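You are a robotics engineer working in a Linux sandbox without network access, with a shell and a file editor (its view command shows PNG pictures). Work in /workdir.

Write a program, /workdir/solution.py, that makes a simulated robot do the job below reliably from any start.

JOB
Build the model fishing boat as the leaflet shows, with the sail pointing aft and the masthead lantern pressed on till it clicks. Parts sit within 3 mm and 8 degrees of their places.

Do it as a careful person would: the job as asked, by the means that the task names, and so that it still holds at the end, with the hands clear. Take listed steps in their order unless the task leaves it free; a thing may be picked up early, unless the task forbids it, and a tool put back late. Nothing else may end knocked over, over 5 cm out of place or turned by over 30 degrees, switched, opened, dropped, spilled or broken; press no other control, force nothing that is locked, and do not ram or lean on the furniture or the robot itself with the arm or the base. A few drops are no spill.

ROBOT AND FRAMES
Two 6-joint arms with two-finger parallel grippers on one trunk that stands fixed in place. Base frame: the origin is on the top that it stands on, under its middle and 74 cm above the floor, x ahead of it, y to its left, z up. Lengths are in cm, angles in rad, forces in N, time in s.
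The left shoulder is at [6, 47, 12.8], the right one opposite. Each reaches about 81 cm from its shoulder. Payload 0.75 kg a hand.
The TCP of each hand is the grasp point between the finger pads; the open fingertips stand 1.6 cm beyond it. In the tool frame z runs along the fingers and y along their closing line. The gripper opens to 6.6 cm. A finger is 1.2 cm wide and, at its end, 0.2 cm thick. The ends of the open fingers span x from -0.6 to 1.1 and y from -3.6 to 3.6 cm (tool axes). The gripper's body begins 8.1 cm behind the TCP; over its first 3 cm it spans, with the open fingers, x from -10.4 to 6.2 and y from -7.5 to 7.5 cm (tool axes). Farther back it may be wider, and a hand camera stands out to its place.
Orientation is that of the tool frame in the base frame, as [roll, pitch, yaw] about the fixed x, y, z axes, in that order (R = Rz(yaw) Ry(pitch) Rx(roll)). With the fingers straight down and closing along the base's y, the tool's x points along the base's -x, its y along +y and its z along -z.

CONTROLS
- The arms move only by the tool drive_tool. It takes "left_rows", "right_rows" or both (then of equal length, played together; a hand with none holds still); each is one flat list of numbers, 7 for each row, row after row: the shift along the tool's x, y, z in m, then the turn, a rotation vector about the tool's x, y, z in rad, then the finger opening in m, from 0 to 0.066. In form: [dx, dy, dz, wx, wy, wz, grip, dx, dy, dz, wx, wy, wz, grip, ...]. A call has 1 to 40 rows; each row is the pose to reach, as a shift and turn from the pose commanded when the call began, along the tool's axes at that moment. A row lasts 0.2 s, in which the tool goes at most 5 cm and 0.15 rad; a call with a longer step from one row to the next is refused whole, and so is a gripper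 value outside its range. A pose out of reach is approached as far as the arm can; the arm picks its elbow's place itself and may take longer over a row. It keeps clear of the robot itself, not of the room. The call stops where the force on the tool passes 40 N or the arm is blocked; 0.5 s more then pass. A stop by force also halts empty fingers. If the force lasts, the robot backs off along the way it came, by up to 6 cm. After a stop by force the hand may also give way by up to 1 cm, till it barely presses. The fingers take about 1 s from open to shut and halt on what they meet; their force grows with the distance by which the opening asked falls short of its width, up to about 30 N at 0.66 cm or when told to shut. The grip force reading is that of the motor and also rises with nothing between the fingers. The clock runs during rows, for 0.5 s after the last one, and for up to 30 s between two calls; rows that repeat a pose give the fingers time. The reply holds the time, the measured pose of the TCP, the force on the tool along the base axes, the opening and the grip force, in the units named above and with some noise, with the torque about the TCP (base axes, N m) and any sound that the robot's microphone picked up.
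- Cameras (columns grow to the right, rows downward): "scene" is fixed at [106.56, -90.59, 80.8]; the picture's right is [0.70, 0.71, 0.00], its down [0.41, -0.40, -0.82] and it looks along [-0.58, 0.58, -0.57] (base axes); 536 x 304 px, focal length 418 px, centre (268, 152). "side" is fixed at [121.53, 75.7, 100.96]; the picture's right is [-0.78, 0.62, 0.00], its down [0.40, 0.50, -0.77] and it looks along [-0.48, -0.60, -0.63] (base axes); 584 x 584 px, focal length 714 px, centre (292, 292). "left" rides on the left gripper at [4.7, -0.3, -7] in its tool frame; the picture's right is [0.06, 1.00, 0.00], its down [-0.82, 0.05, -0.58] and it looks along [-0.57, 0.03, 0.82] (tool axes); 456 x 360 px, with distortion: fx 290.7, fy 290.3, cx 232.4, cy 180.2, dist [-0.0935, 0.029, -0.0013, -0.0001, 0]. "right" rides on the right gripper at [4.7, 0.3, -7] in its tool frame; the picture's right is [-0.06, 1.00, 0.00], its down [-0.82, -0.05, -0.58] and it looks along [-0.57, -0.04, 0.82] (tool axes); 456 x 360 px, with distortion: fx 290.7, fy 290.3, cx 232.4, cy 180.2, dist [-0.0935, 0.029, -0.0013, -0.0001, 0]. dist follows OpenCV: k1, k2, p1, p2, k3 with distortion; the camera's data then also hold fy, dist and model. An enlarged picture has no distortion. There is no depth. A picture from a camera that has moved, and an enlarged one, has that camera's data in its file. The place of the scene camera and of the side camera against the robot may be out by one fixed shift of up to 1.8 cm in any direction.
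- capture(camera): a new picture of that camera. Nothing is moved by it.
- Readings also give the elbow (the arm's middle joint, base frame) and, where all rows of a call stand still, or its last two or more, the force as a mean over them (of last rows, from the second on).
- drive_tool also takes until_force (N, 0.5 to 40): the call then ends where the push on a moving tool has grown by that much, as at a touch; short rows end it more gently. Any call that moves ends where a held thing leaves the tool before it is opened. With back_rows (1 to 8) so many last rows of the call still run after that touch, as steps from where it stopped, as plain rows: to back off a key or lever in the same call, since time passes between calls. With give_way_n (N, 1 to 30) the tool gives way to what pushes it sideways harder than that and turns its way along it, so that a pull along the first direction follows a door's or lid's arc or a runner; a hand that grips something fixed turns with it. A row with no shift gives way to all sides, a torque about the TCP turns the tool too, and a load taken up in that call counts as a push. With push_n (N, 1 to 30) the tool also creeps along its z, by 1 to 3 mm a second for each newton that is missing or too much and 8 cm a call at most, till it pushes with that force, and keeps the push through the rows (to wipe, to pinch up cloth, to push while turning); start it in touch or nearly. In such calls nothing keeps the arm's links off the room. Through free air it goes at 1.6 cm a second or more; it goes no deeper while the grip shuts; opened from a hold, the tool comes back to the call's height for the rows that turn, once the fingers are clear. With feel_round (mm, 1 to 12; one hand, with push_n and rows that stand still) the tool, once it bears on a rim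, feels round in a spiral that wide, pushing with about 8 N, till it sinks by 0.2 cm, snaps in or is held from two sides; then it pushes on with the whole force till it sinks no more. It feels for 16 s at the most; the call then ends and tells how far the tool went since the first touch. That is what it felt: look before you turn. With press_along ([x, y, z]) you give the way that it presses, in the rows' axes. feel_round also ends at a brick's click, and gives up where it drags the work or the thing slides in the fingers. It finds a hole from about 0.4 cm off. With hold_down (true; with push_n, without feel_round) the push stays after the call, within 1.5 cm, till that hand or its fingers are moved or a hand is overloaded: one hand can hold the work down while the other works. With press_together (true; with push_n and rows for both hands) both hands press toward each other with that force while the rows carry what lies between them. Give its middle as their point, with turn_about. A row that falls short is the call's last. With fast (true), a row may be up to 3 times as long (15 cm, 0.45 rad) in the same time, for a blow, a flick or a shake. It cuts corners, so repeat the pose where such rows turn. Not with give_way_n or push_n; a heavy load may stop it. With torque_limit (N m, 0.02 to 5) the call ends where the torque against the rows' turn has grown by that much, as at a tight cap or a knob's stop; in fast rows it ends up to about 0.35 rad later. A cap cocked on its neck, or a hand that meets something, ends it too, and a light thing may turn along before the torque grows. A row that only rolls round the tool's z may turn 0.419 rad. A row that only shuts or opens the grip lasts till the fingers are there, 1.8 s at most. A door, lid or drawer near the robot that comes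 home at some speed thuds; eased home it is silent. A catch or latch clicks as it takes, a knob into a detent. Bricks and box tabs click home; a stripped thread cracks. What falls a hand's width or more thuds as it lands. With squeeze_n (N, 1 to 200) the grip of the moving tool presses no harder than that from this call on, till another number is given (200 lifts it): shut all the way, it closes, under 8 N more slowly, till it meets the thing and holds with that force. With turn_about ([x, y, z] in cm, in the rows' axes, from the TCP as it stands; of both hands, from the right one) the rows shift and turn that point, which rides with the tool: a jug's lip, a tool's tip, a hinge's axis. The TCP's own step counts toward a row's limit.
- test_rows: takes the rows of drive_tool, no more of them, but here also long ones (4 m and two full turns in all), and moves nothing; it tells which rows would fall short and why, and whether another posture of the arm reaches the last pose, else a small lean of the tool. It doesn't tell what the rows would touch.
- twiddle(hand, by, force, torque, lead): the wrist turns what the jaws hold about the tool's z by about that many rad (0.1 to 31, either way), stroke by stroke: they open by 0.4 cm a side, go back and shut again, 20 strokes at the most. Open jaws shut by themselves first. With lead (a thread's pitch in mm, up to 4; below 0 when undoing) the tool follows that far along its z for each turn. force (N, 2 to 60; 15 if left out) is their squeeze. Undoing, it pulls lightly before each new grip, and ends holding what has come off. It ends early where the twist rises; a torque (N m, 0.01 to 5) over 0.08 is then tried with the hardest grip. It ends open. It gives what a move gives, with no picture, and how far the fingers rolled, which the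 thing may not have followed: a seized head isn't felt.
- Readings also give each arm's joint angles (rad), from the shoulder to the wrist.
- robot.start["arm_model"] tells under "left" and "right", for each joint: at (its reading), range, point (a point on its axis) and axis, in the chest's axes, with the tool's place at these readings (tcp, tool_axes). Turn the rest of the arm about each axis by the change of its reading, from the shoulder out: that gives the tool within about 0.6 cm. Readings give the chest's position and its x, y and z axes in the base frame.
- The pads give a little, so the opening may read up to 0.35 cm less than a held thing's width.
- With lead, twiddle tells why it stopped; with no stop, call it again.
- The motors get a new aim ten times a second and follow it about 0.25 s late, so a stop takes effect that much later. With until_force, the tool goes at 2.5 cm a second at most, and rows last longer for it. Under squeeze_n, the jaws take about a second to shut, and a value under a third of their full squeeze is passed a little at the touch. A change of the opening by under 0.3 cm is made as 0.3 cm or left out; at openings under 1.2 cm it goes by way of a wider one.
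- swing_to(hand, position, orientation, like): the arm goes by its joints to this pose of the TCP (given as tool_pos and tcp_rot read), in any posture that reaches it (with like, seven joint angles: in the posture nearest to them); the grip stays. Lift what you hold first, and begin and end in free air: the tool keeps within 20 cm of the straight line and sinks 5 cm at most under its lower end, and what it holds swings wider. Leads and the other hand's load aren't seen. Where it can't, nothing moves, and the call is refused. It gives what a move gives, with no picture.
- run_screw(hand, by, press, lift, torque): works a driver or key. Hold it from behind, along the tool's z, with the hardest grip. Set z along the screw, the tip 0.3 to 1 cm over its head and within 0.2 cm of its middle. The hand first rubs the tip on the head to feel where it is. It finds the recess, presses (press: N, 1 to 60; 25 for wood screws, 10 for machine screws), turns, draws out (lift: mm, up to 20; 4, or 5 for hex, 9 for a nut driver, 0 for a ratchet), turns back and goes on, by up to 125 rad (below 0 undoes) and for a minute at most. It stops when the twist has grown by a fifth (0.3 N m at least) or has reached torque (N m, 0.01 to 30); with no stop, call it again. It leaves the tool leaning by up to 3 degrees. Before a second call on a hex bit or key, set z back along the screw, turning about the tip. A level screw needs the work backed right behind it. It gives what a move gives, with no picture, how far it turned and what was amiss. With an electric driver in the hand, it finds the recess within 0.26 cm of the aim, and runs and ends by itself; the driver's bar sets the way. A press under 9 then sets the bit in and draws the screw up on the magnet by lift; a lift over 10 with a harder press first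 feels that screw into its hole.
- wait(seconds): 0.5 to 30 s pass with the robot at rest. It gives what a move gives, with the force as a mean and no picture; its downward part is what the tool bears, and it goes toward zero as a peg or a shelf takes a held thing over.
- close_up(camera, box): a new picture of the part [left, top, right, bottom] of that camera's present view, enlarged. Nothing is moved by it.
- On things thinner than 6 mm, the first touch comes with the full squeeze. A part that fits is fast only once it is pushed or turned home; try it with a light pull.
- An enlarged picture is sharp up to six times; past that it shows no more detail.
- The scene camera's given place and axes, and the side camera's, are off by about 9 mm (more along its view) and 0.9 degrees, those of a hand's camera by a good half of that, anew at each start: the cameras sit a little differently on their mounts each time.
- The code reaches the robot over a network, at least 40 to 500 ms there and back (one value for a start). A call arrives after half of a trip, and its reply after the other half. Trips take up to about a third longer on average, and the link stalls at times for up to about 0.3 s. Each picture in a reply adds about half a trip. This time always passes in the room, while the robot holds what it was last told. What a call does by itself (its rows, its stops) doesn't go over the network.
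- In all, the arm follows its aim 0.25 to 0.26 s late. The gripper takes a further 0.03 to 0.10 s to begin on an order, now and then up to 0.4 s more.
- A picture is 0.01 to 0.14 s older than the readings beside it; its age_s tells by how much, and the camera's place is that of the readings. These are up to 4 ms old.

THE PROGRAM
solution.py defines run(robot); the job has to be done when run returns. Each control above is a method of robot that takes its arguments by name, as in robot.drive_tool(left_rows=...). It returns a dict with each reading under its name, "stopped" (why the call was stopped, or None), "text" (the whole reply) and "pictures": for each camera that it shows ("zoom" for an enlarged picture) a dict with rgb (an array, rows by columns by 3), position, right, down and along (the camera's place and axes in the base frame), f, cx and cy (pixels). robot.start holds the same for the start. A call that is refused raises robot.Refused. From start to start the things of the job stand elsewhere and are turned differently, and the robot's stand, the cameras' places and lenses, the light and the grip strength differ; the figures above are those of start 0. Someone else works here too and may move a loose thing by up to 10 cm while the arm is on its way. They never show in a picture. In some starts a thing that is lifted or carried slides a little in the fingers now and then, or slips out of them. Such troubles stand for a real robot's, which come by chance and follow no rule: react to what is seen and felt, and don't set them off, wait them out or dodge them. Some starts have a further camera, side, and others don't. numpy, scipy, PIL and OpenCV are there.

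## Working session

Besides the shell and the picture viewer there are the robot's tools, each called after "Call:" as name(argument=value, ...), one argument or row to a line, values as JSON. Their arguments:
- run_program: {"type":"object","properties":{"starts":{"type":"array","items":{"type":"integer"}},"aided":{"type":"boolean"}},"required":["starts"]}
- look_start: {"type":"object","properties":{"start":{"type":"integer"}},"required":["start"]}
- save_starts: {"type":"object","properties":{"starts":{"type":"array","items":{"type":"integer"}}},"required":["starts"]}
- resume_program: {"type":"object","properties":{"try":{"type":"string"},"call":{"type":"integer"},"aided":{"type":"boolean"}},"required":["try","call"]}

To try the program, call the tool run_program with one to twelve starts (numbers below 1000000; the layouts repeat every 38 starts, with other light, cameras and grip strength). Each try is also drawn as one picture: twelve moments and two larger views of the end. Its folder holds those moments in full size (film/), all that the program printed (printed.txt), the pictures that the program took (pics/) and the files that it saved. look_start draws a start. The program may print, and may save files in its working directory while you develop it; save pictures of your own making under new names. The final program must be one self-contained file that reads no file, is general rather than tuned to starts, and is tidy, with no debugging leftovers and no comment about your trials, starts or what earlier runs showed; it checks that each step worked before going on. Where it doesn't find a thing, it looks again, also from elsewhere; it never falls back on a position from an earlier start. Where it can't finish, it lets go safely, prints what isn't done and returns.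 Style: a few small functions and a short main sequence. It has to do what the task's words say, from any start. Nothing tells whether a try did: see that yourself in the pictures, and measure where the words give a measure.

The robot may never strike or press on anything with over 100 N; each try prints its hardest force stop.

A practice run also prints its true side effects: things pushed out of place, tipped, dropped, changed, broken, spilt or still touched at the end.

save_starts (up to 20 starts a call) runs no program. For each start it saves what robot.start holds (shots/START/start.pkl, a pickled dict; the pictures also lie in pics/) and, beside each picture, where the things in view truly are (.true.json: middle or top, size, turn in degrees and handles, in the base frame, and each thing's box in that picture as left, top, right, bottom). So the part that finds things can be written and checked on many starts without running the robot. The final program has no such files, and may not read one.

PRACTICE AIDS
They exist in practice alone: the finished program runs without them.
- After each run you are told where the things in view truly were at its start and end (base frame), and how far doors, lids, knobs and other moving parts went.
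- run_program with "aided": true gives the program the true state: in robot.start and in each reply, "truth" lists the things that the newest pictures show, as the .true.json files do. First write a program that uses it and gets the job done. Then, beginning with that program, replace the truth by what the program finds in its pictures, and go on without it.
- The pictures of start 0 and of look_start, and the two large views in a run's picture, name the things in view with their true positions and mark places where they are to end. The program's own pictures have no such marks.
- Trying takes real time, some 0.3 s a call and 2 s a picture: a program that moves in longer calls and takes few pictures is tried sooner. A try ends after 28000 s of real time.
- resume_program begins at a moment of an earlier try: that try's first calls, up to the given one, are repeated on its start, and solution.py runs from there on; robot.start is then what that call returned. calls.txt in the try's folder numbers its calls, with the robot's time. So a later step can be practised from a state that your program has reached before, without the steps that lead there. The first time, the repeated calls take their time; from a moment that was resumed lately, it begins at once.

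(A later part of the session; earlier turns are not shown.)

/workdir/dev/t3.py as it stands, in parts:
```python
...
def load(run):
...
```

```bash
cd /workdir && for s in 4 10 3 21; do echo == $s; ls runs/024_start$s | grep -v fit_ | tr '\n' ' '; ls -la runs/024_start$s/stream.pkl; grep -E "SABOTAGE|sighting|TROUBLE|GAVE|DONE|SET DOWN|PICK" runs/024_start$s/notes.txt | cut -c1-140; done
```

```text
== 4
calls.txt film.png notes.txt printed.txt solution.py state_126.pkl state_161.pkl state_229.pkl state_29.pkl state_302.pkl state_665.pkl state_87.pkl [48 238 56] PICK cabin right 28.0 27.99 5.0
[87 350 70] DONE cabin [.01 -.01 .02 -.04 .06]
[87 350 70] PICK wheelhouse right 28.0 28.05 4.0
[126 462 83] DONE wheelhouse [-.04 .01 .02 .21 .05]
[126 462 83] PICK roof right 20.0 19.98 5.4
[161 559 95] DONE roof [-.01 .05 .00 .15 -.02]
[161 561 96] PICK red lantern right 28.0 28.04 1.4
[175 592 98] SABOTAGE red lantern [56.53 -22.61 8.45]
[175 592 98] TROUBLE dropped red lantern
[186 611 100]  sighting red lantern 0.07 [38.20 2.54 12.64] 2.44
[188 613 100]  sighting red lantern 0.03 [56.19 -22.59 8.47] 0.22
[196 632 110]  sighting red lantern 0.31 [56.54 -22.49 .50] 0.09
[196 633 111] PICK red lantern right 28.0 27.91 1.4
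[229 741 121] DONE red lantern [-.04 .04 -.04 -.45 .71]
[229 742 122] PICK green lantern right 35.0 35.05 1.4
[243 773 123] SABOTAGE green lantern [56.96 -22.52 6.63]
[243 773 123] TROUBLE dropped green lantern
[254 791 125]  sighting green lantern 0.1 [42.53 1.86 12.58] 0.9
[256 793 125]  sighting green lantern 0.05 [56.88 -22.46 6.54] 1.48
[264 809 133]  sighting green lantern 0.32 [56.90 -22.41 .52] 0.58
[264 810 134] PICK green lantern right 28.0 28.19 1.4
[302 932 144] DONE green lantern [-.01 -.02 -.01 -1.10 -.64]
[302 933 145] PICK lifebuoy right 20.0 19.96 3.0
[315 963 146] SABOTAGE lifebuoy [51.86 -13.11 10.33]
[315 963 146] TROUBLE dropped lifebuoy
[327 983 148]  sighting lifebuoy 0.08 [38.79 -1.18 12.53] 2.79
[329 985 148]  sighting lifebuoy 0.08 [52.00 -12.82 10.30] 0.59
[337 992 150]  sighting lifebuoy 0.11 [51.83 -13.13 -.01] 0.46
[355 1009 153]  sighting lifebuoy 0.02 [30.04 -8.16 .00] 0.2
[357 1017 154]  sighting lifebuoy 0.09 [51.86 -13.20 -.00] 0.47
[359 1022 154]  sighting lifebuoy 0.08 [51.89 -13.19 -.01] 0.9
[361 1028 154]  sighting lifebuoy 0.09 [51.33 -24.33 .50] 0.04
[364 1039 154]  sighting lifebuoy 0.05 [42.91 -7.97 6.20] 0.02
[367 1051 155]  sighting lifebuoy 0.01 [18.27 -33.92 .01] 0.2
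[369 1060 155]  sighting lifebuoy 0.0 [45.86 4.50 .00] 0.0
[371 1066 155]  sighting lifebuoy 0.01 [57.78 -41.75 .01] 0.76
[374 1075 156]  sighting lifebuoy 0.0 [44.32 14.74 .00] 0.0
[377 1085 156]  sighting lifebuoy 0.02 [35.31 -40.78 1.01] 179.13
[380 1094 156]  sighting lifebuoy 0.01 [41.86 31.93 .00] 0.0
[382 1098 156]  sighting lifebuoy 0.17 [40.30 33.95 .50] 0.39
[384 1102 157]  sighting lifebuoy 0.0 [49.07 41.56 .00] 0.22
[386 1108 157]  sighting lifebuoy 0.01 [44.51 41.63 .01] 1.82
[386 1108 157] TROUBLE the lifebuoy is not to be found
[397 1122 158]  sighting lifebuoy 0.06 [38.84 -1.31 12.56] 1.14
[405 1129 160]  sighting lifebuoy 0.04 [38.11 -9.34 6.19] 0.15
[423 1146 163]  sighting lifebuoy 0.12 [51.83 -13.13 -.01] 0.41
[425 1153 163]  sighting lifebuoy 0.13 [51.36 -24.32 .51] 0.2
[428 1162 163]  sighting lifebuoy 0.17 [40.29 34.14 .50] 0.56
[430 1168 164]  sighting lifebuoy 0.05 [42.88 -7.96 6.20] 0.02
[433 1178 164]  sighting lifebuoy 0.02 [35.42 -40.58 .01] 0.09
[435 1183 164]  sighting lifebuoy 0.01 [18.24 -33.84 .00] 0.26
[437 1192 165]  sighting lifebuoy 0.0 [45.86 4.68 .00] 0.0
[440 1204 165]  sighting lifebuoy 0.07 [41.65 31.82 .00] 0.05
[442 1209 165]  sighting lifebuoy 0.01 [45.57 41.56 .01] 0.61
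[445 1217 165]  sighting lifebuoy 0.01 [57.95 -41.73 .01] 1.53
[447 1221 166]  sighting lifebuoy 0.1 [51.81 -13.23 .01] 0.57
[449 1225 166]  sighting lifebuoy 0.08 [51.81 -13.23 -.01] 0.3
[452 1237 166]  sighting lifebuoy 0.0 [44.32 14.74 .00] 0.0
[454 1241 166]  sighting lifebuoy 0.0 [49.10 41.59 .00] 0.09
[454 1241 166] TROUBLE the lifebuoy is not to be found
[465 1255 168]  sighting lifebuoy 0.08 [38.84 -1.18 12.52] 3.09
[473 1263 170]  sighting lifebuoy 0.03 [36.54 -5.76 7.19] 179.23
[491 1286 174]  sighting lifebuoy 0.11 [51.84 -13.13 -.01] 0.59
[493 1293 175]  sighting lifebuoy 0.09 [51.34 -24.31 .50] 0.09
[496 1301 175]  sighting lifebuoy 0.14 [40.19 33.93 .49] 0.52
[498 1306 175]  sighting lifebuoy 0.01 [39.83 -7.37 7.20] 180.0
[501 1317 175]  sighting lifebuoy 0.02 [35.41 -40.80 .01] 0.19
[503 1322 176]  sighting lifebuoy 0.01 [18.25 -33.80 -.00] 0.33
[505 1332 176]  sighting lifebuoy 0.0 [45.86 4.68 .00] 0.0
[508 1344 177]  sighting lifebuoy 0.05 [42.16 31.95 1.00] 179.96
[510 1350 177]  sighting lifebuoy 0.01 [45.47 41.60 .01] 0.23
[513 1357 177]  sighting lifebuoy 0.01 [45.84 -61.27 .00] 0.28
[515 1361 177]  sighting lifebuoy 0.11 [51.85 -13.21 .00] 0.51
[517 1365 178]  sighting lifebuoy 0.08 [51.91 -13.20 -.01] 1.08
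[520 1378 178]  sighting lifebuoy 0.0 [44.50 14.74 .00] 0.0
[522 1382 178]  sighting lifebuoy 0.0 [49.17 41.76 .01] 0.26
[522 1382 178] TROUBLE the lifebuoy is not to be found
[533 1398 180]  sighting lifebuoy 0.07 [38.87 -1.45 12.59] 0.89
[541 1406 182]  sighting lifebuoy 0.03 [36.48 -5.86 6.17] 0.87
[559 1422 186]  sighting lifebuoy 0.11 [51.84 -13.13 -.01] 0.59
[561 1429 186]  sighting lifebuoy 0.08 [51.36 -24.33 .50] 0.45
[564 1437 186]  sighting lifebuoy 0.17 [40.27 34.11 .50] 0.38
[566 1442 186]  sighting lifebuoy 0.03 [43.08 -7.96 6.20] 0.02
[569 1453 187]  sighting lifebuoy 0.02 [35.44 -40.59 1.01] 179.5
[571 1458 187]  sighting lifebuoy 0.01 [18.29 -33.88 .01] 0.34
[573 1467 187]  sighting lifebuoy 0.0 [45.86 4.50 .00] 0.0
[576 1479 187]  sighting lifebuoy 0.08 [41.85 31.78 .00] 0.23
[578 1485 188]  sighting lifebuoy 0.01 [45.46 41.45 1.01] 179.64
[581 1492 188]  sighting lifebuoy 0.01 [57.86 -41.82 .01] 1.22
[583 1496 188]  sighting lifebuoy 0.1 [51.78 -13.15 .00] 0.09
[585 1500 189]  sighting lifebuoy 0.08 [51.88 -13.17 -.02] 1.3
[588 1512 189]  sighting lifebuoy 0.0 [44.32 14.74 .00] 0.0
[590 1516 189]  sighting lifebuoy 0.0 [49.09 41.74 .00] 0.31
[590 1516 189] TROUBLE the lifebuoy is not to be found
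[601 1532 191]  sighting lifebuoy 0.08 [38.84 -1.15 12.54] 2.71
[609 1539 192]  sighting lifebuoy 0.03 [36.47 -5.88 6.16] 0.88
[627 1554 195]  sighting lifebuoy 0.11 [51.83 -13.13 -.01] 0.32
[629 1561 196]  sighting lifebuoy 0.1 [51.31 -24.31 .50] 0.35
[632 1569 196]  sighting lifebuoy 0.16 [40.29 33.88 .50] 0.65
[634 1574 196]  sighting lifebuoy 0.06 [42.90 -8.01 6.20] 0.01
[637 1584 196]  sighting lifebuoy 0.02 [35.47 -40.80 .01] 0.64
[639 1589 196]  sighting lifebuoy 0.01 [18.28 -33.87 .01] 0.1
[641 1597 197]  sighting lifebuoy 0.0 [45.86 4.32 .00] 0.0
[644 1609 197]  sighting lifebuoy 0.09 [41.81 31.89 .00] 0.1
[646 1615 197]  sighting lifebuoy 0.01 [44.57 41.54 .00] 1.8
[649 1622 198]  sighting lifebuoy 0.01 [45.93 -61.26 .00] 0.13
[651 1626 198]  sighting lifebuoy 0.09 [51.85 -13.21 .00] 0.25
[653 1631 198]  sighting lifebuoy 0.08 [51.89 -13.19 -.01] 0.61
[656 1643 198]  sighting lifebuoy 0.0 [44.32 14.92 .00] 0.0
[658 1647 198]  sighting lifebuoy 0.0 [48.99 41.71 -.00] 0.05
[658 1647 198] TROUBLE the lifebuoy is not to be found
[658 1647 198] GAVE UP lifebuoy the lifebuoy is not to be found
[665 1656 199] PICK funnel right 20.0 20.01 2.4
[679 1682 200] SABOTAGE funnel [46.89 -19.52 8.07]
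[679 1682 200] TROUBLE dropped funnel
[690 1698 202]  sighting funnel 0.09 [39.03 -5.34 6.20] 1.9
[692 1700 202]  sighting funnel 0.06 [47.04 -19.52 8.09] 1.27
[700 1712 208]  sighting funnel 0.12 [51.51 -15.92 1.69] 83.65
[718 1743 222]  sighting funnel 0.03 [40.58 -61.72 1.21] 90.29
[720 1758 223]  sighting funnel 0.09 [61.54 -44.38 .50] 0.96
[722 1763 224]  sighting funnel 0.16 [51.02 -15.75 1.21] 90.24
[724 1771 225]  sighting funnel 0.0 [21.20 -14.74 .00] 0.0
[727 1782 225]  sighting funnel 0.12 [51.02 13.96 .00] 0.23
[730 1796 226]  sighting funnel 0.03 [41.17 -6.50 7.41] 90.14
[733 1807 227]  sighting funnel 0.11 [67.19 -36.25 .00] 0.39
[735 1814 228]  sighting funnel 0.09 [40.94 -37.22 -.00] 0.34
[738 1825 229]  sighting funnel 0.08 [71.93 36.63 .00] 0.13
[740 1831 230]  sighting funnel 0.09 [28.60 10.98 .00] 0.22
[742 1836 230]  sighting funnel 0.08 [47.59 16.49 .50] 0.52
[744 1841 231]  sighting funnel 0.13 [68.90 36.15 -.00] 0.45
[746 1848 232]  sighting funnel 0.08 [45.65 36.49 -.00] 0.23
[746 1848 232] TROUBLE the funnel is not to be found
[757 1861 233]  sighting funnel 0.09 [38.98 -5.46 6.18] 2.05
[765 1872 238]  sighting funnel 0.13 [51.51 -15.91 1.69] 83.73
[783 1899 250]  sighting funnel 0.09 [51.51 -16.37 1.24] 90.2
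[785 1913 251]  sighting funnel 0.04 [52.20 -17.17 1.71] 89.77
[788 1922 252]  sighting funnel 0.06 [47.54 16.44 .50] 0.43
[790 1928 253]  sighting funnel 0.03 [41.42 -9.82 7.42] 89.93
[793 1940 253]  sighting funnel 0.08 [41.41 -36.99 -.00] 0.34
[795 1946 254]  sighting funnel 0.0 [22.28 -12.22 .00] 0.0
[797 1955 255]  sighting funnel 0.0 [20.84 -.72 .00] 0.0
[800 1968 256]  sighting funnel 0.1 [28.65 11.10 -.00] 0.24
[802 1974 257]  sighting funnel 0.07 [45.78 36.05 -.00] 0.38
[805 1983 257]  sighting funnel 0.13 [67.27 -36.41 -.00] 0.23
[807 1988 258]  sighting funnel 0.17 [50.93 -15.74 1.22] 90.54
[809 1993 259]  sighting funnel 0.13 [51.04 13.51 -.00] 0.12
[812 2006 260]  sighting funnel 0.1 [55.41 8.79 1.22] 89.74
[814 2011 261]  sighting funnel 0.13 [69.26 35.92 .00] 0.47
[814 2011 261] TROUBLE the funnel is not to be found
[825 2026 262]  sighting funnel 0.1 [39.02 -5.31 6.19] 2.35
[833 2038 268]  sighting funnel 0.12 [51.51 -15.91 1.69] 83.74
[851 2067 280]  sighting funnel 0.08 [51.50 -16.37 1.24] 90.55
[853 2081 281]  sighting funnel 0.09 [62.64 -44.47 .50] 1.17
[856 2090 281]  sighting funnel 0.09 [60.19 41.74 .50] 0.12
[858 2096 282]  sighting funnel 0.02 [47.18 -9.85 11.37] 179.66
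[861 2107 283]  sighting funnel 0.08 [41.89 -36.94 .00] 0.35
[863 2113 284]  sighting funnel 0.0 [22.28 -11.50 .00] 0.0
[865 2121 285]  sighting funnel 0.0 [25.16 9.36 .00] 0.0
[868 2134 285]  sighting funnel 0.08 [28.60 11.32 -.00] 0.48
[870 2140 286]  sighting funnel 0.07 [45.67 36.04 -.00] 0.32
[873 2148 287]  sighting funnel 0.02 [58.06 -39.50 -.00] 0.45
[875 2154 288]  sighting funnel 0.15 [50.97 -15.79 1.21] 89.75
[877 2159 289]  sighting funnel 0.13 [51.01 13.59 .00] 0.37
[880 2174 289]  sighting funnel 0.09 [58.41 11.30 -.00] 0.37
[882 2179 290]  sighting funnel 0.13 [69.16 36.05 -.00] 0.45
[882 2179 290] TROUBLE the funnel is not to be found
[893 2193 291]  sighting funnel 0.09 [39.02 -5.32 6.19] 2.02
[901 2204 297]  sighting funnel 0.12 [51.51 -15.92 1.69] 83.72
[919 2233 309]  sighting funnel 0.09 [51.51 -16.37 1.24] 90.58
[921 2246 310]  sighting funnel 0.09 [61.17 -44.46 .50] 0.82
[924 2255 311]  sighting funnel 0.08 [47.46 16.27 .50] 0.34
[926 2261 311]  sighting funnel 0.05 [41.26 -7.14 7.41] 89.77
[929 2272 312]  sighting funnel 0.09 [41.43 -36.96 -.00] 0.41
[931 2278 313]  sighting funnel 0.0 [21.56 -13.66 .00] 0.0
[933 2287 314]  sighting funnel 0.0 [25.16 9.36 .00] 0.0
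[936 2301 315]  sighting funnel 0.08 [28.59 11.29 -.00] 0.35
[938 2307 315]  sighting funnel 0.04 [44.83 36.21 5.16] 179.66
[941 2315 316]  sighting funnel 0.13 [67.28 -36.28 .00] 0.32
[943 2320 317]  sighting funnel 0.16 [50.99 -15.73 1.22] 89.77
[945 2326 318]  sighting funnel 0.12 [51.01 13.93 .00] 0.26
[948 2339 318]  sighting funnel 0.09 [71.81 36.70 -.00] 0.19
[950 2344 319]  sighting funnel 0.12 [68.78 36.26 .00] 0.63
[950 2344 319] TROUBLE the funnel is not to be found
[961 2357 320]  sighting funnel 0.09 [39.03 -5.35 6.21] 1.7
[969 2368 326]  sighting funnel 0.12 [51.51 -15.91 1.69] 83.78
[987 2396 339]  sighting funnel 0.08 [51.51 -16.37 1.24] 90.41
[989 2410 341]  sighting funnel 0.1 [62.01 -44.26 .50] 0.5
[992 2420 341]  sighting funnel 0.08 [60.19 41.75 .50] 0.19
[994 2427 342]  sighting funnel 0.05 [41.26 -7.15 7.41] 89.79
[997 2438 343]  sighting funnel 0.08 [41.48 -36.96 .00] 0.35
[999 2444 344]  sighting funnel 0.0 [21.02 -14.38 .00] 0.0
[1001 2454 346]  sighting funnel 0.0 [25.16 9.00 .00] 0.0
[1004 2468 347]  sighting funnel 0.1 [28.68 11.00 .00] 0.31
[1006 2475 348]  sighting funnel 0.07 [38.30 38.53 -.00] 0.49
[1009 2484 349]  sighting funnel 0.12 [66.94 -36.41 -.00] 0.29
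[1011 2490 350]  sighting funnel 0.16 [50.97 -15.76 1.21] 90.45
[1013 2496 351]  sighting funnel 0.12 [50.49 12.41 -.00] 0.24
[1016 2509 352]  sighting funnel 0.09 [71.74 36.61 -.00] 0.15
[1018 2515 354]  sighting funnel 0.12 [68.96 36.10 .00] 0.61
[1018 2515 354] TROUBLE the funnel is not to be found
[1018 2515 354] GAVE UP funnel the funnel is not to be found
== 10
calls.txt film.png notes.txt printed.txt solution.py state_1102.pkl state_134.pkl state_172.pkl state_211.pkl state_28.pkl state_368.pkl state_732.pkl [67 382 74] TROUBLE the hull is not seen where it should be
[78 408 76]  sighting cabin 0.12 [36.18 -2.34 6.19] 2.77
[80 411 76]  sighting cabin 0.27 [46.65 -30.64 .50] 0.13
[100 500 97] PICK cabin right 20.0 19.9 5.0
[134 613 106] DONE cabin [.01 -.00 .03 -.15 .06]
[134 613 106] PICK wheelhouse right 20.0 20.0 4.0
[172 723 116] DONE wheelhouse [.00 .03 .03 .13 -.03]
[172 723 116] PICK roof right 20.0 20.0 5.4
[211 845 127] DONE roof [-.04 -.04 .04 -.64 .18]
[211 845 128] PICK red lantern right 20.0 20.0 1.4
[224 881 129] SABOTAGE red lantern [58.44 -18.61 8.28]
[224 881 129] TROUBLE dropped red lantern
[236 906 131]  sighting red lantern 0.11 [35.06 5.86 12.62] 0.97
[238 908 131]  sighting red lantern 0.1 [57.98 -18.30 8.34] 0.6
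[246 927 141]  sighting red lantern 0.17 [60.15 -27.29 1.16] 90.93
[264 975 162]  sighting red lantern 0.04 [63.23 39.35 1.80] 179.78
[266 997 163]  sighting red lantern 0.15 [61.02 -26.40 .00] 0.13
[268 1002 164]  sighting red lantern 0.18 [60.63 -26.68 .50] 0.96
[270 1010 165]  sighting red lantern 0.0 [44.16 11.78 .71] 90.19
[272 1020 166]  sighting red lantern 0.0 [21.18 -25.02 .71] 90.15
[274 1028 167]  sighting red lantern 0.0 [48.05 -37.88 .70] 90.24
[276 1037 168]  sighting red lantern 0.0 [41.54 12.96 .00] 0.0
[279 1054 169]  sighting red lantern 0.0 [38.14 .74 6.20] 0.0
[282 1067 170]  sighting red lantern 0.01 [42.80 -37.33 .70] 90.46
[285 1078 172]  sighting red lantern 0.02 [63.41 39.17 1.80] 179.87
[287 1086 173]  sighting red lantern 0.01 [45.58 31.04 -.00] 0.07
[289 1093 174]  sighting red lantern 0.07 [62.89 39.20 2.30] 179.77
[291 1098 174]  sighting red lantern 0.02 [47.50 37.33 .00] 0.02
[293 1105 175]  sighting red lantern 0.01 [45.17 42.30 1.80] 179.94
[293 1105 175] TROUBLE the red lantern is not to be found
[304 1124 177]  sighting red lantern 0.11 [35.05 5.84 12.62] 1.03
[312 1139 182]  sighting red lantern 0.17 [60.14 -27.28 1.16] 90.95
[330 1184 201]  sighting red lantern 0.15 [60.58 -26.88 .00] 0.11
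[332 1205 202]  sighting red lantern 0.22 [61.46 -26.20 1.20] 89.99
[332 1207 204] PICK red lantern right 47.0 42.99 1.4
[368 1365 214] DONE red lantern [.03 -.03 -.02 -.79 -.73]
[368 1365 214] PICK green lantern right 28.0 27.99 1.4
[384 1405 216] SABOTAGE green lantern [60.31 -18.50 6.96]
[384 1405 216] TROUBLE dropped green lantern
[396 1426 217]  sighting green lantern 0.08 [38.57 4.33 12.64] 0.96
[398 1428 217]  sighting green lantern 0.04 [60.21 -17.98 6.91] 2.21
< truncated lines 245-535 >
...] TROUBLE dropped masthead lantern
[739 2288 559]  sighting masthead lantern 0.07 [51.84 7.80 .52] 89.96
[741 2289 559]  sighting masthead lantern 0.04 [55.58 26.74 6.92] 0.55
[749 2301 564]  sighting masthead lantern 0.3 [55.86 26.46 .48] 0.4
[749 2303 565] PICK masthead lantern left 4.0 4.09 1.6
[759 2329 566] SET DOWN [32.00 22.00 -.00] 0.0
[764 2350 568] PICK masthead lantern left 4.0 4.21 1.6
[774 2368 569] SET DOWN [32.00 22.00 -.00] 0.0
[779 2383 571] PICK masthead lantern left 4.0 3.83 1.6
[790 2403 572] SET DOWN [32.00 22.00 -.00] 0.0
[795 2419 573] PICK masthead lantern left 4.0 3.87 1.6
[806 2439 575] SET DOWN [32.00 22.00 -.00] 0.0
[811 2456 577] PICK masthead lantern left 4.0 4.06 1.6
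[821 2475 579] SET DOWN [32.00 22.00 -.00] 0.0
[826 2490 581] PICK masthead lantern left 4.0 4.0 1.6
[837 2509 583] SET DOWN [32.00 22.00 -.00] 0.0
[842 2524 584] PICK masthead lantern left 4.0 4.01 1.6
[853 2543 585] SET DOWN [32.00 22.00 -.00] 0.0
[858 2558 587] PICK masthead lantern left 4.0 3.62 1.6
[869 2578 588] SET DOWN [32.00 22.00 -.00] 0.0
[874 2593 590] PICK masthead lantern left 4.0 3.76 1.6
[884 2611 591] SET DOWN [32.00 22.00 -.00] 0.0
[889 2626 592] PICK masthead lantern left 4.0 4.0 1.6
[899 2643 594] SET DOWN [32.00 22.00 -.00] 0.0
[904 2660 596] PICK masthead lantern left 4.0 3.98 1.6
[915 2679 598] SET DOWN [32.00 22.00 -.00] 0.0
[920 2693 599] PICK masthead lantern left 4.0 3.81 1.6
[931 2712 601] SET DOWN [32.00 22.00 -.00] 0.0
[936 2727 602] PICK masthead lantern left 4.0 3.84 1.6
[947 2746 603] SET DOWN [32.00 22.00 -.00] 0.0
[952 2761 605] PICK masthead lantern left 4.0 4.17 1.6
[963 2779 606] SET DOWN [32.00 22.00 -.00] 0.0
[968 2794 607] PICK masthead lantern left 4.0 4.09 1.6
[978 2811 608] SET DOWN [32.00 22.00 -.00] 0.0
[983 2826 610] PICK masthead lantern left 4.0 3.89 1.6
[993 2843 611] SET DOWN [32.00 22.00 -.00] 0.0
[998 2858 612] PICK masthead lantern left 4.0 3.92 1.6
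[1008 2875 613] SET DOWN [32.00 22.00 -.00] 0.0
[1013 2890 615] PICK masthead lantern left 4.0 3.94 1.6
[1023 2907 616] SET DOWN [32.00 22.00 -.00] 0.0
[1028 2922 618] PICK masthead lantern left 4.0 3.77 1.6
[1039 2940 619] GAVE UP masthead lantern dropped masthead lantern
[1044 2957 619] SET DOWN [32.00 22.00 -.00] 0.0
== 21
calls.txt film.png notes.txt printed.txt solution.py state_27.pkl state_400.pkl state_483.pkl state_584.pkl state_942.pkl [46 265 60] PICK sail left 41.0 39.97 1.2
[60 316 63] SABOTAGE sail [49.83 35.49 11.37]
[60 316 63] TROUBLE dropped sail
[71 336 65]  sighting sail 0.07 [38.84 -8.71 6.17] 1.32
[73 338 65]  sighting sail 0.02 [49.66 35.70 11.38] 3.73
[81 381 90]  sighting sail 0.12 [58.28 58.95 .00] 0.77
[98 474 142]  sighting sail 0.12 [25.95 58.25 -.01] 0.64
[100 504 146]  sighting sail 0.1 [46.96 27.75 1.11] 89.14
[102 512 149]  sighting sail 0.07 [48.11 28.62 .61] 88.29
[104 522 152]  sighting sail 0.06 [59.59 41.66 -.00] 1.56
[106 536 156]  sighting sail 0.06 [31.89 24.21 .00] 0.8
[108 546 158]  sighting sail 0.09 [47.75 42.12 -.00] 1.97
[110 561 161]  sighting sail 0.07 [50.14 -6.24 6.80] 90.58
[113 581 164]  sighting sail 0.04 [44.38 -6.38 .00] 2.22
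[115 591 168]  sighting sail 0.07 [27.29 6.69 .00] 0.56
[117 602 171]  sighting sail 0.04 [72.21 -18.04 .61] 89.92
[119 615 174]  sighting sail 0.05 [42.77 -24.49 .61] 90.36
[121 629 177]  sighting sail 0.11 [51.06 -43.26 .51] 3.04
[123 637 179]  sighting sail 0.05 [56.24 -46.91 .00] 2.21
[125 647 182]  sighting sail 0.07 [45.06 -46.50 -.00] 0.38
[125 647 182] TROUBLE the sail is not to be found
[136 665 184]  sighting sail 0.07 [38.90 -8.74 6.17] 1.3
[144 691 202]  sighting sail 0.07 [47.06 28.33 1.11] 89.97
[161 770 251]  sighting sail 0.13 [58.29 58.91 .00] 0.72
[163 802 254]  sighting sail 0.08 [51.82 -43.85 .50] 1.47
[166 816 256]  sighting sail 0.11 [49.92 26.09 .50] 0.65
[168 825 260]  sighting sail 0.07 [50.14 -6.20 6.80] 90.25
[171 842 263]  sighting sail 0.07 [44.86 -45.85 -.00] 1.25
[173 852 265]  sighting sail 0.03 [27.49 -21.61 -.01] 2.09
[175 863 268]  sighting sail 0.04 [40.82 10.00 .61] 90.0
[178 883 271]  sighting sail 0.05 [31.60 24.06 .00] 0.6
[180 894 274]  sighting sail 0.11 [47.75 41.62 .00] 3.74
[183 907 277]  sighting sail 0.08 [55.27 -46.66 -.01] 1.73
[185 915 279]  sighting sail 0.04 [72.20 -18.18 .61] 89.88
[187 925 282]  sighting sail 0.04 [44.21 -6.62 .00] 1.74
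[190 943 284]  sighting sail 0.05 [47.99 28.67 .60] 91.09
[192 951 286]  sighting sail 0.05 [59.58 41.51 -.00] 0.91
[192 951 286] TROUBLE the sail is not to be found
[203 967 288]  sighting sail 0.08 [38.84 -8.65 6.16] 1.1
[211 995 308]  sighting sail 0.07 [47.05 28.31 1.12] 90.11
[228 1063 345]  sighting sail 0.13 [58.28 58.93 .00] 0.86
[230 1093 347]  sighting sail 0.05 [52.00 -43.51 .50] 0.94
[233 1106 350]  sighting sail 0.15 [49.92 26.01 .49] 0.78
[235 1114 352]  sighting sail 0.05 [50.59 -5.92 6.80] 90.62
[238 1130 355]  sighting sail 0.06 [45.08 -46.48 -.00] 1.35
[240 1141 357]  sighting sail 0.02 [43.33 -24.14 .61] 89.64
[242 1151 359]  sighting sail 0.1 [27.39 6.75 .00] 0.84
[245 1171 361]  sighting sail 0.04 [23.46 27.93 -.00] 0.03
[247 1181 364]  sighting sail 0.09 [47.82 42.15 -.00] 2.33
[250 1194 367]  sighting sail 0.05 [52.69 -45.31 .00] 2.44
[252 1204 370]  sighting sail 0.03 [71.53 -17.92 .60] 89.62
[254 1215 374]  sighting sail 0.08 [45.17 -4.83 .01] 0.97
[257 1234 377]  sighting sail 0.07 [47.38 27.71 .60] 91.11
[259 1244 380]  sighting sail 0.07 [59.39 41.59 -.00] 0.18
[259 1244 380] TROUBLE the sail is not to be found
[270 1263 382]  sighting sail 0.07 [38.87 -8.70 6.18] 1.42
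[278 1296 404]  sighting sail 0.07 [47.04 28.30 1.12] 90.03
[295 1369 446]  sighting sail 0.12 [58.29 58.91 .00] 0.68
[297 1398 449]  sighting sail 0.08 [51.88 -43.86 .50] 1.56
[300 1413 451]  sighting sail 0.09 [47.17 27.53 1.10] 90.94
[302 1423 455]  sighting sail 0.05 [50.44 -5.90 6.80] 90.96
[305 1440 457]  sighting sail 0.07 [45.37 -46.42 -.00] 0.51
[307 1450 459]  sighting sail 0.03 [36.74 -17.18 -.00] 0.32
[309 1462 463]  sighting sail 0.05 [27.32 6.80 .00] 0.83
[312 1481 466]  sighting sail 0.04 [39.14 19.53 .61] 89.87
[314 1491 468]  sighting sail 0.09 [47.77 42.07 .00] 1.46
[317 1501 469]  sighting sail 0.09 [56.68 -46.79 -.00] 2.66
[319 1510 473]  sighting sail 0.03 [60.33 -9.85 .02] 2.37
[321 1519 475]  sighting sail 0.09 [45.46 -3.95 -.01] 0.81
[324 1537 477]  sighting sail 0.07 [47.30 27.60 .60] 90.34
[326 1544 479]  sighting sail 0.08 [59.71 41.28 -.00] 1.82
[326 1544 479] TROUBLE the sail is not to be found
[337 1561 480]  sighting sail 0.07 [38.90 -8.79 6.17] 1.44
[345 1582 495]  sighting sail 0.07 [47.05 28.32 1.12] 90.23
[362 1636 524]  sighting sail 0.12 [58.28 58.94 .00] 0.61
[364 1665 526]  sighting sail 0.06 [51.82 -43.50 .50] 1.65
[367 1678 528]  sighting sail 0.09 [46.94 27.72 1.11] 89.38
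[369 1685 530]  sighting sail 0.04 [50.24 -6.33 6.81] 90.82
[372 1700 532]  sighting sail 0.09 [43.78 -46.05 -.01] 1.05
[374 1710 534]  sighting sail 0.04 [27.86 -21.53 .00] 1.02
[376 1719 536]  sighting sail 0.07 [27.22 6.24 -.00] 0.39
[379 1738 538]  sighting sail 0.06 [32.20 24.27 -.00] 2.78
[381 1746 540]  sighting sail 0.09 [47.82 41.93 -.00] 2.65
[384 1756 542]  sighting sail 0.07 [56.38 -46.86 .00] 2.71
[386 1763 543]  sighting sail 0.04 [72.09 -18.11 .61] 90.05
[388 1770 545]  sighting sail 0.03 [44.52 -5.89 -.00] 1.35
[391 1786 546]  sighting sail 0.07 [47.21 27.88 .60] 90.26
[393 1793 548]  sighting sail 0.05 [60.70 41.11 .61] 90.81
[393 1793 548] TROUBLE the sail is not to be found
[393 1793 548] GAVE UP sail the sail is not to be found
[400 1804 548] PICK hatch cover left 20.0 20.05 4.6
[413 1838 550] SABOTAGE hatch cover [52.31 14.92 9.80]
[413 1838 550] TROUBLE dropped hatch cover
[425 1858 551]  sighting hatch cover 0.14 [43.63 6.47 6.25] 0.99
[427 1860 551]  sighting hatch cover 0.07 [52.20 15.07 9.94] 0.6
[435 1880 565]  sighting hatch cover 0.3 [51.33 7.49 .15] 5.1
[435 1885 570] TROUBLE the hatch cover is out of reach
[445 1909 571]  sighting hatch cover 0.15 [43.64 6.46 6.26] 0.74
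[447 1911 571]  sighting hatch cover 0.24 [51.29 7.54 .19] 6.71
[447 1916 576] TROUBLE the hatch cover is out of reach
[457 1931 577]  sighting hatch cover 0.14 [43.65 6.48 6.27] 1.15
[459 1933 578]  sighting hatch cover 0.24 [51.29 7.55 .20] 6.88
[459 1939 583] TROUBLE the hatch cover is out of reach
[469 1953 584]  sighting hatch cover 0.15 [43.64 6.47 6.26] 1.07
[471 1955 584]  sighting hatch cover 0.24 [51.29 7.54 .20] 6.92
[471 1960 590] TROUBLE the hatch cover is out of reach
[481 1975 591]  sighting hatch cover 0.15 [43.65 6.49 6.27] 1.26
[483 1977 591]  sighting hatch cover 0.24 [51.29 7.55 .19] 6.96
[483 1983 597] TROUBLE the hatch cover is out of reach
[483 1983 597] GAVE UP hatch cover the hatch cover is out of reach
[483 1984 598] PICK capstan left 4.0 3.98 2.4
[497 2022 599] SABOTAGE capstan [52.30 21.89 9.29]
[497 2022 599] TROUBLE dropped capstan
[509 2042 600]  sighting capstan 0.08 [46.62 15.14 6.16] 0.95
[511 2044 600]  sighting capstan 0.07 [52.35 22.05 9.26] 0.91
[519 2056 605]  sighting capstan 0.06 [35.96 2.42 7.41] 89.18
[536 2083 615]  sighting capstan 0.28 [42.84 -10.60 1.19] 89.92
[536 2083 616] PICK capstan right 47.0 42.92 2.4
[584 2234 625] DONE capstan [-.03 .01 -.00 .04 .11]
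[584 2234 625] PICK foremast left 12.0 13.85 1.2
[599 2275 626] SABOTAGE foremast [48.70 17.69 10.03]
[599 2275 626] TROUBLE dropped foremast
[611 2298 628]  sighting foremast 0.07 [44.69 10.59 6.22] 1.24
[613 2300 628]  sighting foremast 0.06 [48.88 17.33 9.96] 2.4
[621 2311 632]  sighting foremast 0.1 [72.30 17.91 1.09] 89.68
[638 2338 642]  sighting foremast 0.16 [70.44 -30.49 .64] 91.41
[640 2350 643]  sighting foremast 0.05 [56.52 19.73 .61] 89.52
[642 2355 644]  sighting foremast 0.07 [46.77 -2.74 6.80] 89.75
[644 2361 644]  sighting foremast 0.16 [71.63 31.56 1.11] 89.41
[646 2368 645]  sighting foremast 0.19 [43.68 19.02 .61] 89.6
[649 2382 646]  sighting foremast 0.1 [54.73 7.11 .60] 89.62
[651 2387 647]  sighting foremast 0.0 [24.08 -4.14 .00] 0.0
[654 2399 648]  sighting foremast 0.14 [67.71 39.74 .60] 90.02
[656 2407 649]  sighting foremast 0.06 [44.90 41.63 -.00] 2.24
[659 2417 650]  sighting foremast 0.08 [66.69 -24.98 .60] 89.96
[661 2424 651]  sighting foremast 0.13 [40.22 -27.35 .61] 89.47
[663 2431 652]  sighting foremast 0.09 [56.46 -44.88 1.11] 90.07
[665 2436 653]  sighting foremast 0.19 [68.49 -36.10 .59] 89.56
[667 2444 653]  sighting foremast 0.09 [51.47 -45.15 .61] 90.1
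[667 2444 653] TROUBLE the foremast is not to be found
[678 2459 655]  sighting foremast 0.06 [44.72 10.64 6.28] 0.92
[686 2470 659]  sighting foremast 0.09 [72.33 18.07 1.09] 90.04
[703 2498 669]  sighting foremast 0.13 [70.59 -30.43 .64] 89.91
[705 2510 671]  sighting foremast 0.06 [67.09 -45.55 1.10] 90.12
[708 2521 672]  sighting foremast 0.14 [71.73 35.09 1.10] 89.84
[710 2527 673]  sighting foremast 0.07 [47.06 -3.15 6.80] 89.12
[713 2539 674]  sighting foremast 0.12 [40.95 -57.50 .60] 89.94
[715 2546 675]  sighting foremast 0.12 [40.17 -27.00 .61] 89.49
[717 2554 676]  sighting foremast 0.0 [24.08 -4.14 .00] 0.0
[720 2569 677]  sighting foremast 0.16 [43.52 19.06 .61] 89.95
[722 2576 677]  sighting foremast 0.07 [19.59 45.61 .60] 91.05
[725 2584 678]  sighting foremast 0.17 [69.15 -35.40 .60] 89.38
[727 2590 679]  sighting foremast 0.07 [67.00 -25.31 .60] 89.19
[729 2595 680]  sighting foremast 0.12 [55.30 7.80 -.00] 1.26
[732 2609 680]  sighting foremast 0.04 [56.49 19.62 .61] 89.73
[734 2614 681]  sighting foremast 0.12 [67.80 39.69 .61] 90.58
[734 2614 681] TROUBLE the foremast is not to be found
[745 2630 682]  sighting foremast 0.06 [44.57 10.60 6.25] 0.64
[753 2641 687]  sighting foremast 0.1 [72.32 18.22 1.08] 90.22
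[770 2667 697]  sighting foremast 0.13 [70.71 -30.42 .59] 92.7
[772 2678 698]  sighting foremast 0.08 [67.71 -45.12 1.11] 90.03
[775 2689 698]  sighting foremast 0.15 [71.62 31.17 1.11] 89.69
[777 2695 700]  sighting foremast 0.05 [51.50 7.14 6.80] 91.01
[780 2707 701]  sighting foremast 0.16 [41.34 -46.07 .61] 90.46
[782 2714 701]  sighting foremast 0.14 [40.22 -27.45 .61] 89.65
[784 2721 702]  sighting foremast 0.03 [44.24 18.21 .60] 90.02
[787 2735 703]  sighting foremast 0.2 [43.56 18.94 .61] 89.88
[789 2742 703]  sighting foremast 0.07 [19.69 45.43 .61] 89.33
[792 2750 704]  sighting foremast 0.11 [60.67 -46.85 .60] 90.2
[794 2755 705]  sighting foremast 0.09 [67.23 -25.07 .61] 89.86
[796 2760 705]  sighting foremast 0.11 [54.79 7.29 .61] 89.93
[799 2774 706]  sighting foremast 0.05 [47.97 28.68 .60] 91.31
[801 2779 706]  sighting foremast 0.12 [68.16 39.75 .60] 90.02
[801 2779 706] TROUBLE the foremast is not to be found
[812 2793 707]  sighting foremast 0.06 [44.57 10.50 6.22] 0.5
[820 2803 712]  sighting foremast 0.09 [70.45 -33.21 1.14] 89.92
[837 2829 722]  sighting foremast 0.12 [70.69 -30.15 .60] 91.45
[839 2840 722]  sighting foremast 0.09 [57.03 -45.09 1.10] 89.47
[842 2850 723]  sighting foremast 0.15 [71.73 34.81 1.11] 89.16
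[844 2855 724]  sighting foremast 0.08 [47.04 -3.09 6.80] 89.77
[847 2867 724]  sighting foremast 0.08 [52.02 -45.52 .61] 89.58
[849 2874 725]  sighting foremast 0.13 [40.21 -27.26 .61] 89.28
[851 2881 726]  sighting foremast 0.0 [24.08 -4.14 .00] 0.0
[854 2895 726]  sighting foremast 0.17 [43.62 19.31 .61] 90.16
[856 2901 727]  sighting foremast 0.06 [45.06 42.16 -.00] 1.88
[859 2910 728]  sighting foremast 0.12 [59.99 -46.39 .61] 90.71
[861 2914 728]  sighting foremast 0.06 [66.71 -25.05 .61] 90.85
[863 2920 729]  sighting foremast 0.11 [64.05 18.56 .61] 90.51
[866 2933 730]  sighting foremast 0.05 [56.44 19.65 .60] 89.17
[868 2938 730]  sighting foremast 0.13 [67.70 39.54 .61] 89.98
[868 2938 730] TROUBLE the foremast is not to be found
[879 2953 731]  sighting foremast 0.06 [44.67 10.60 6.23] 1.01
[887 2964 736]  sighting foremast 0.11 [72.34 18.00 1.10] 89.73
[904 2991 747]  sighting foremast 0.15 [70.50 -30.33 .62] 90.71
[906 3003 748]  sighting foremast 0.11 [67.86 -45.14 1.11] 89.85
[909 3014 749]  sighting foremast 0.15 [71.70 35.25 1.10] 90.04
[911 3020 750]  sighting foremast 0.06 [51.21 6.77 6.81] 89.49
[914 3033 750]  sighting foremast 0.14 [41.24 -46.23 .61] 90.47
[916 3041 752]  sighting foremast 0.13 [40.27 -25.69 .60] 89.7
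[918 3049 753]  sighting foremast 0.0 [24.08 -4.14 .00] 0.0
[921 3063 754]  sighting foremast 0.2 [43.63 19.13 .60] 89.9
[923 3070 755]  sighting foremast 0.06 [44.72 41.80 -.00] 0.63
[926 3078 755]  sighting foremast 0.17 [69.23 -35.90 .60] 89.28
[928 3084 757]  sighting foremast 0.1 [67.01 -25.57 .60] 89.66
[930 3090 758]  sighting foremast 0.13 [55.95 10.27 .61] 90.83
[933 3105 759]  sighting foremast 0.05 [56.29 19.71 .60] 88.93
[935 3111 760]  sighting foremast 0.12 [68.05 39.71 .61] 89.91
[935 3111 760] TROUBLE the foremast is not to be found
[935 3111 760] GAVE UP foremast the foremast is not to be foundls: cannot access 'runs/024_start4/stream.pkl': No such file or directory
ls: cannot access 'runs/024_start10/stream.pkl': No such file or directory
ls: cannot access 'runs/024_start3/stream.pkl': No such file or directory
ls: cannot access 'runs/024_start21/stream.pkl': No such file or directory
```

```bash
cd /workdir && g(){ grep -E "^\[($2) " runs/024_start$1/notes.txt | grep seek | grep -E "$3" | sed -E 's/^\[([0-9]+) [0-9]+ [0-9]+\] */\1 /' | head -${4:-4}; }; g 4 "337|357|359" "\[51\.[0-9]+ -13"; g 4 "700|722" "\[5[01]\.[0-9]+ -1[56]"; g 21 "81|100|102" "\[4[67]\.[0-9]+ 2[78]"; g 21 "621|646|638" "\[4[34]\.[0-9]+ 1[89]"; g 10 "246|268|332" "\[6[01]\.[0-9]+ -2[67]" 6; python - <<'E'
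import glob,json,collections
c=collections.Counter()
for f in glob.glob('/workdir/shots/*/pics/*s[ci]*e.json'):
    if 'true' in f: continue
    d=json.load(open(f)); c[(f.split('_')[-1],tuple(sorted(d)))]+=1
print(c)
E
ls runs/024_start4/fit_0337* runs/024_start4/fit_0357* runs/024_start4/fit_0722* runs/024_start21/fit_0100* runs/024_start21/fit_0646*
```

```text
337 seek lifebuoy [58.00 -25.00 .00] 0.0 0.38 0.55 True [51.83 -13.13 -.01]
337 seek lifebuoy [58.00 -25.00 .00] 180.0 0.37 0.52 True [51.82 -13.13 .98]
337 seek lifebuoy [58.00 .00 .00] 0.0 0.36 0.53 True [51.85 -13.15 -.02]
337 seek lifebuoy [58.00 .00 .00] 180.0 0.36 0.53 True [51.84 -13.14 .98]
700 seek funnel [48.96 -31.10 .50] 0.0 0.19 0.27 False [51.84 -16.93 .50]
700 seek funnel [48.96 -31.10 .50] 90.0 0.5 0.62 False [51.51 -15.92 1.69]
700 seek funnel [58.00 -25.00 .00] 0.0 0.21 0.27 True [51.82 -16.78 .03]
700 seek funnel [58.00 -25.00 .00] 90.0 0.47 0.46 True [51.51 -16.38 1.23]
81 seek sail [58.28 29.45 .50] 90.0 0.47 0.44 True [47.06 28.23 1.11]
81 seek sail [58.00 25.00 .00] 90.0 0.41 0.45 False [47.05 28.39 .61]
100 seek sail [58.28 29.45 .50] 90.0 0.44 0.53 True [46.96 27.75 1.11]
646 seek foremast [32.00 25.00 .00] 90.0 0.6 0.61 True [43.68 19.02 .61]
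246 seek red lantern [58.00 -25.00 .00] 0.0 0.44 0.65 False [60.58 -26.88 .01]
246 seek red lantern [58.00 -25.00 .00] 90.0 0.43 0.54 False [60.17 -27.53 .75]
246 seek red lantern [58.00 -25.00 .00] 180.0 0.28 0.43 False [60.67 -26.77 1.76]
246 seek red lantern [54.99 -27.46 .50] 0.0 0.39 0.4 True [60.67 -26.84 .51]
246 seek red lantern [54.99 -27.46 .50] 90.0 0.49 0.64 True [60.15 -27.29 1.16]
268 seek red lantern [54.99 -27.46 .50] 0.0 0.46 0.63 True [60.63 -26.68 .50]
Counter({('scene.json', ('age_s', 'along', 'cx', 'cy', 'down', 'f', 'position', 'right')): 58, ('side.json', ('age_s', 'along', 'cx', 'cy', 'down', 'f', 'position', 'right')): 58})
runs/024_start21/fit_0100_098.jpg
runs/024_start21/fit_0100_099.jpg
runs/024_start21/fit_0100_100.jpg
runs/024_start21/fit_0646_584.jpg
runs/024_start21/fit_0646_585.jpg
runs/024_start4/fit_0337_137.jpg
runs/024_start4/fit_0337_138.jpg
runs/024_start4/fit_0337_139.jpg
runs/024_start4/fit_0337_140.jpg
runs/024_start4/fit_0337_141.jpg
runs/024_start4/fit_0337_142.jpg
runs/024_start4/fit_0337_143.jpg
runs/024_start4/fit_0337_144.jpg
runs/024_start4/fit_0357_163.jpg
runs/024_start4/fit_0357_164.jpg
runs/024_start4/fit_0722_453.jpg
runs/024_start4/fit_0722_454.jpg
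runs/024_start4/fit_0722_455.jpg
```

```bash
cd /workdir && python - <<'E'
import cv2,numpy as np
fs=['4/fit_0357_163','4/fit_0722_454','21/fit_0100_099','21/fit_0646_585']
ims=[cv2.imread(f'runs/024_start{f}.jpg') for f in fs]
ims=[np.pad(i,((0,0),(0,max(0,720-i.shape[1])),(0,0)))[:,:720] for i in ims]
cv2.imwrite('tmp/a.png',np.vstack([np.hstack(ims[:2]),np.hstack(ims[2:])]))
E
```

```text
(no output)
```

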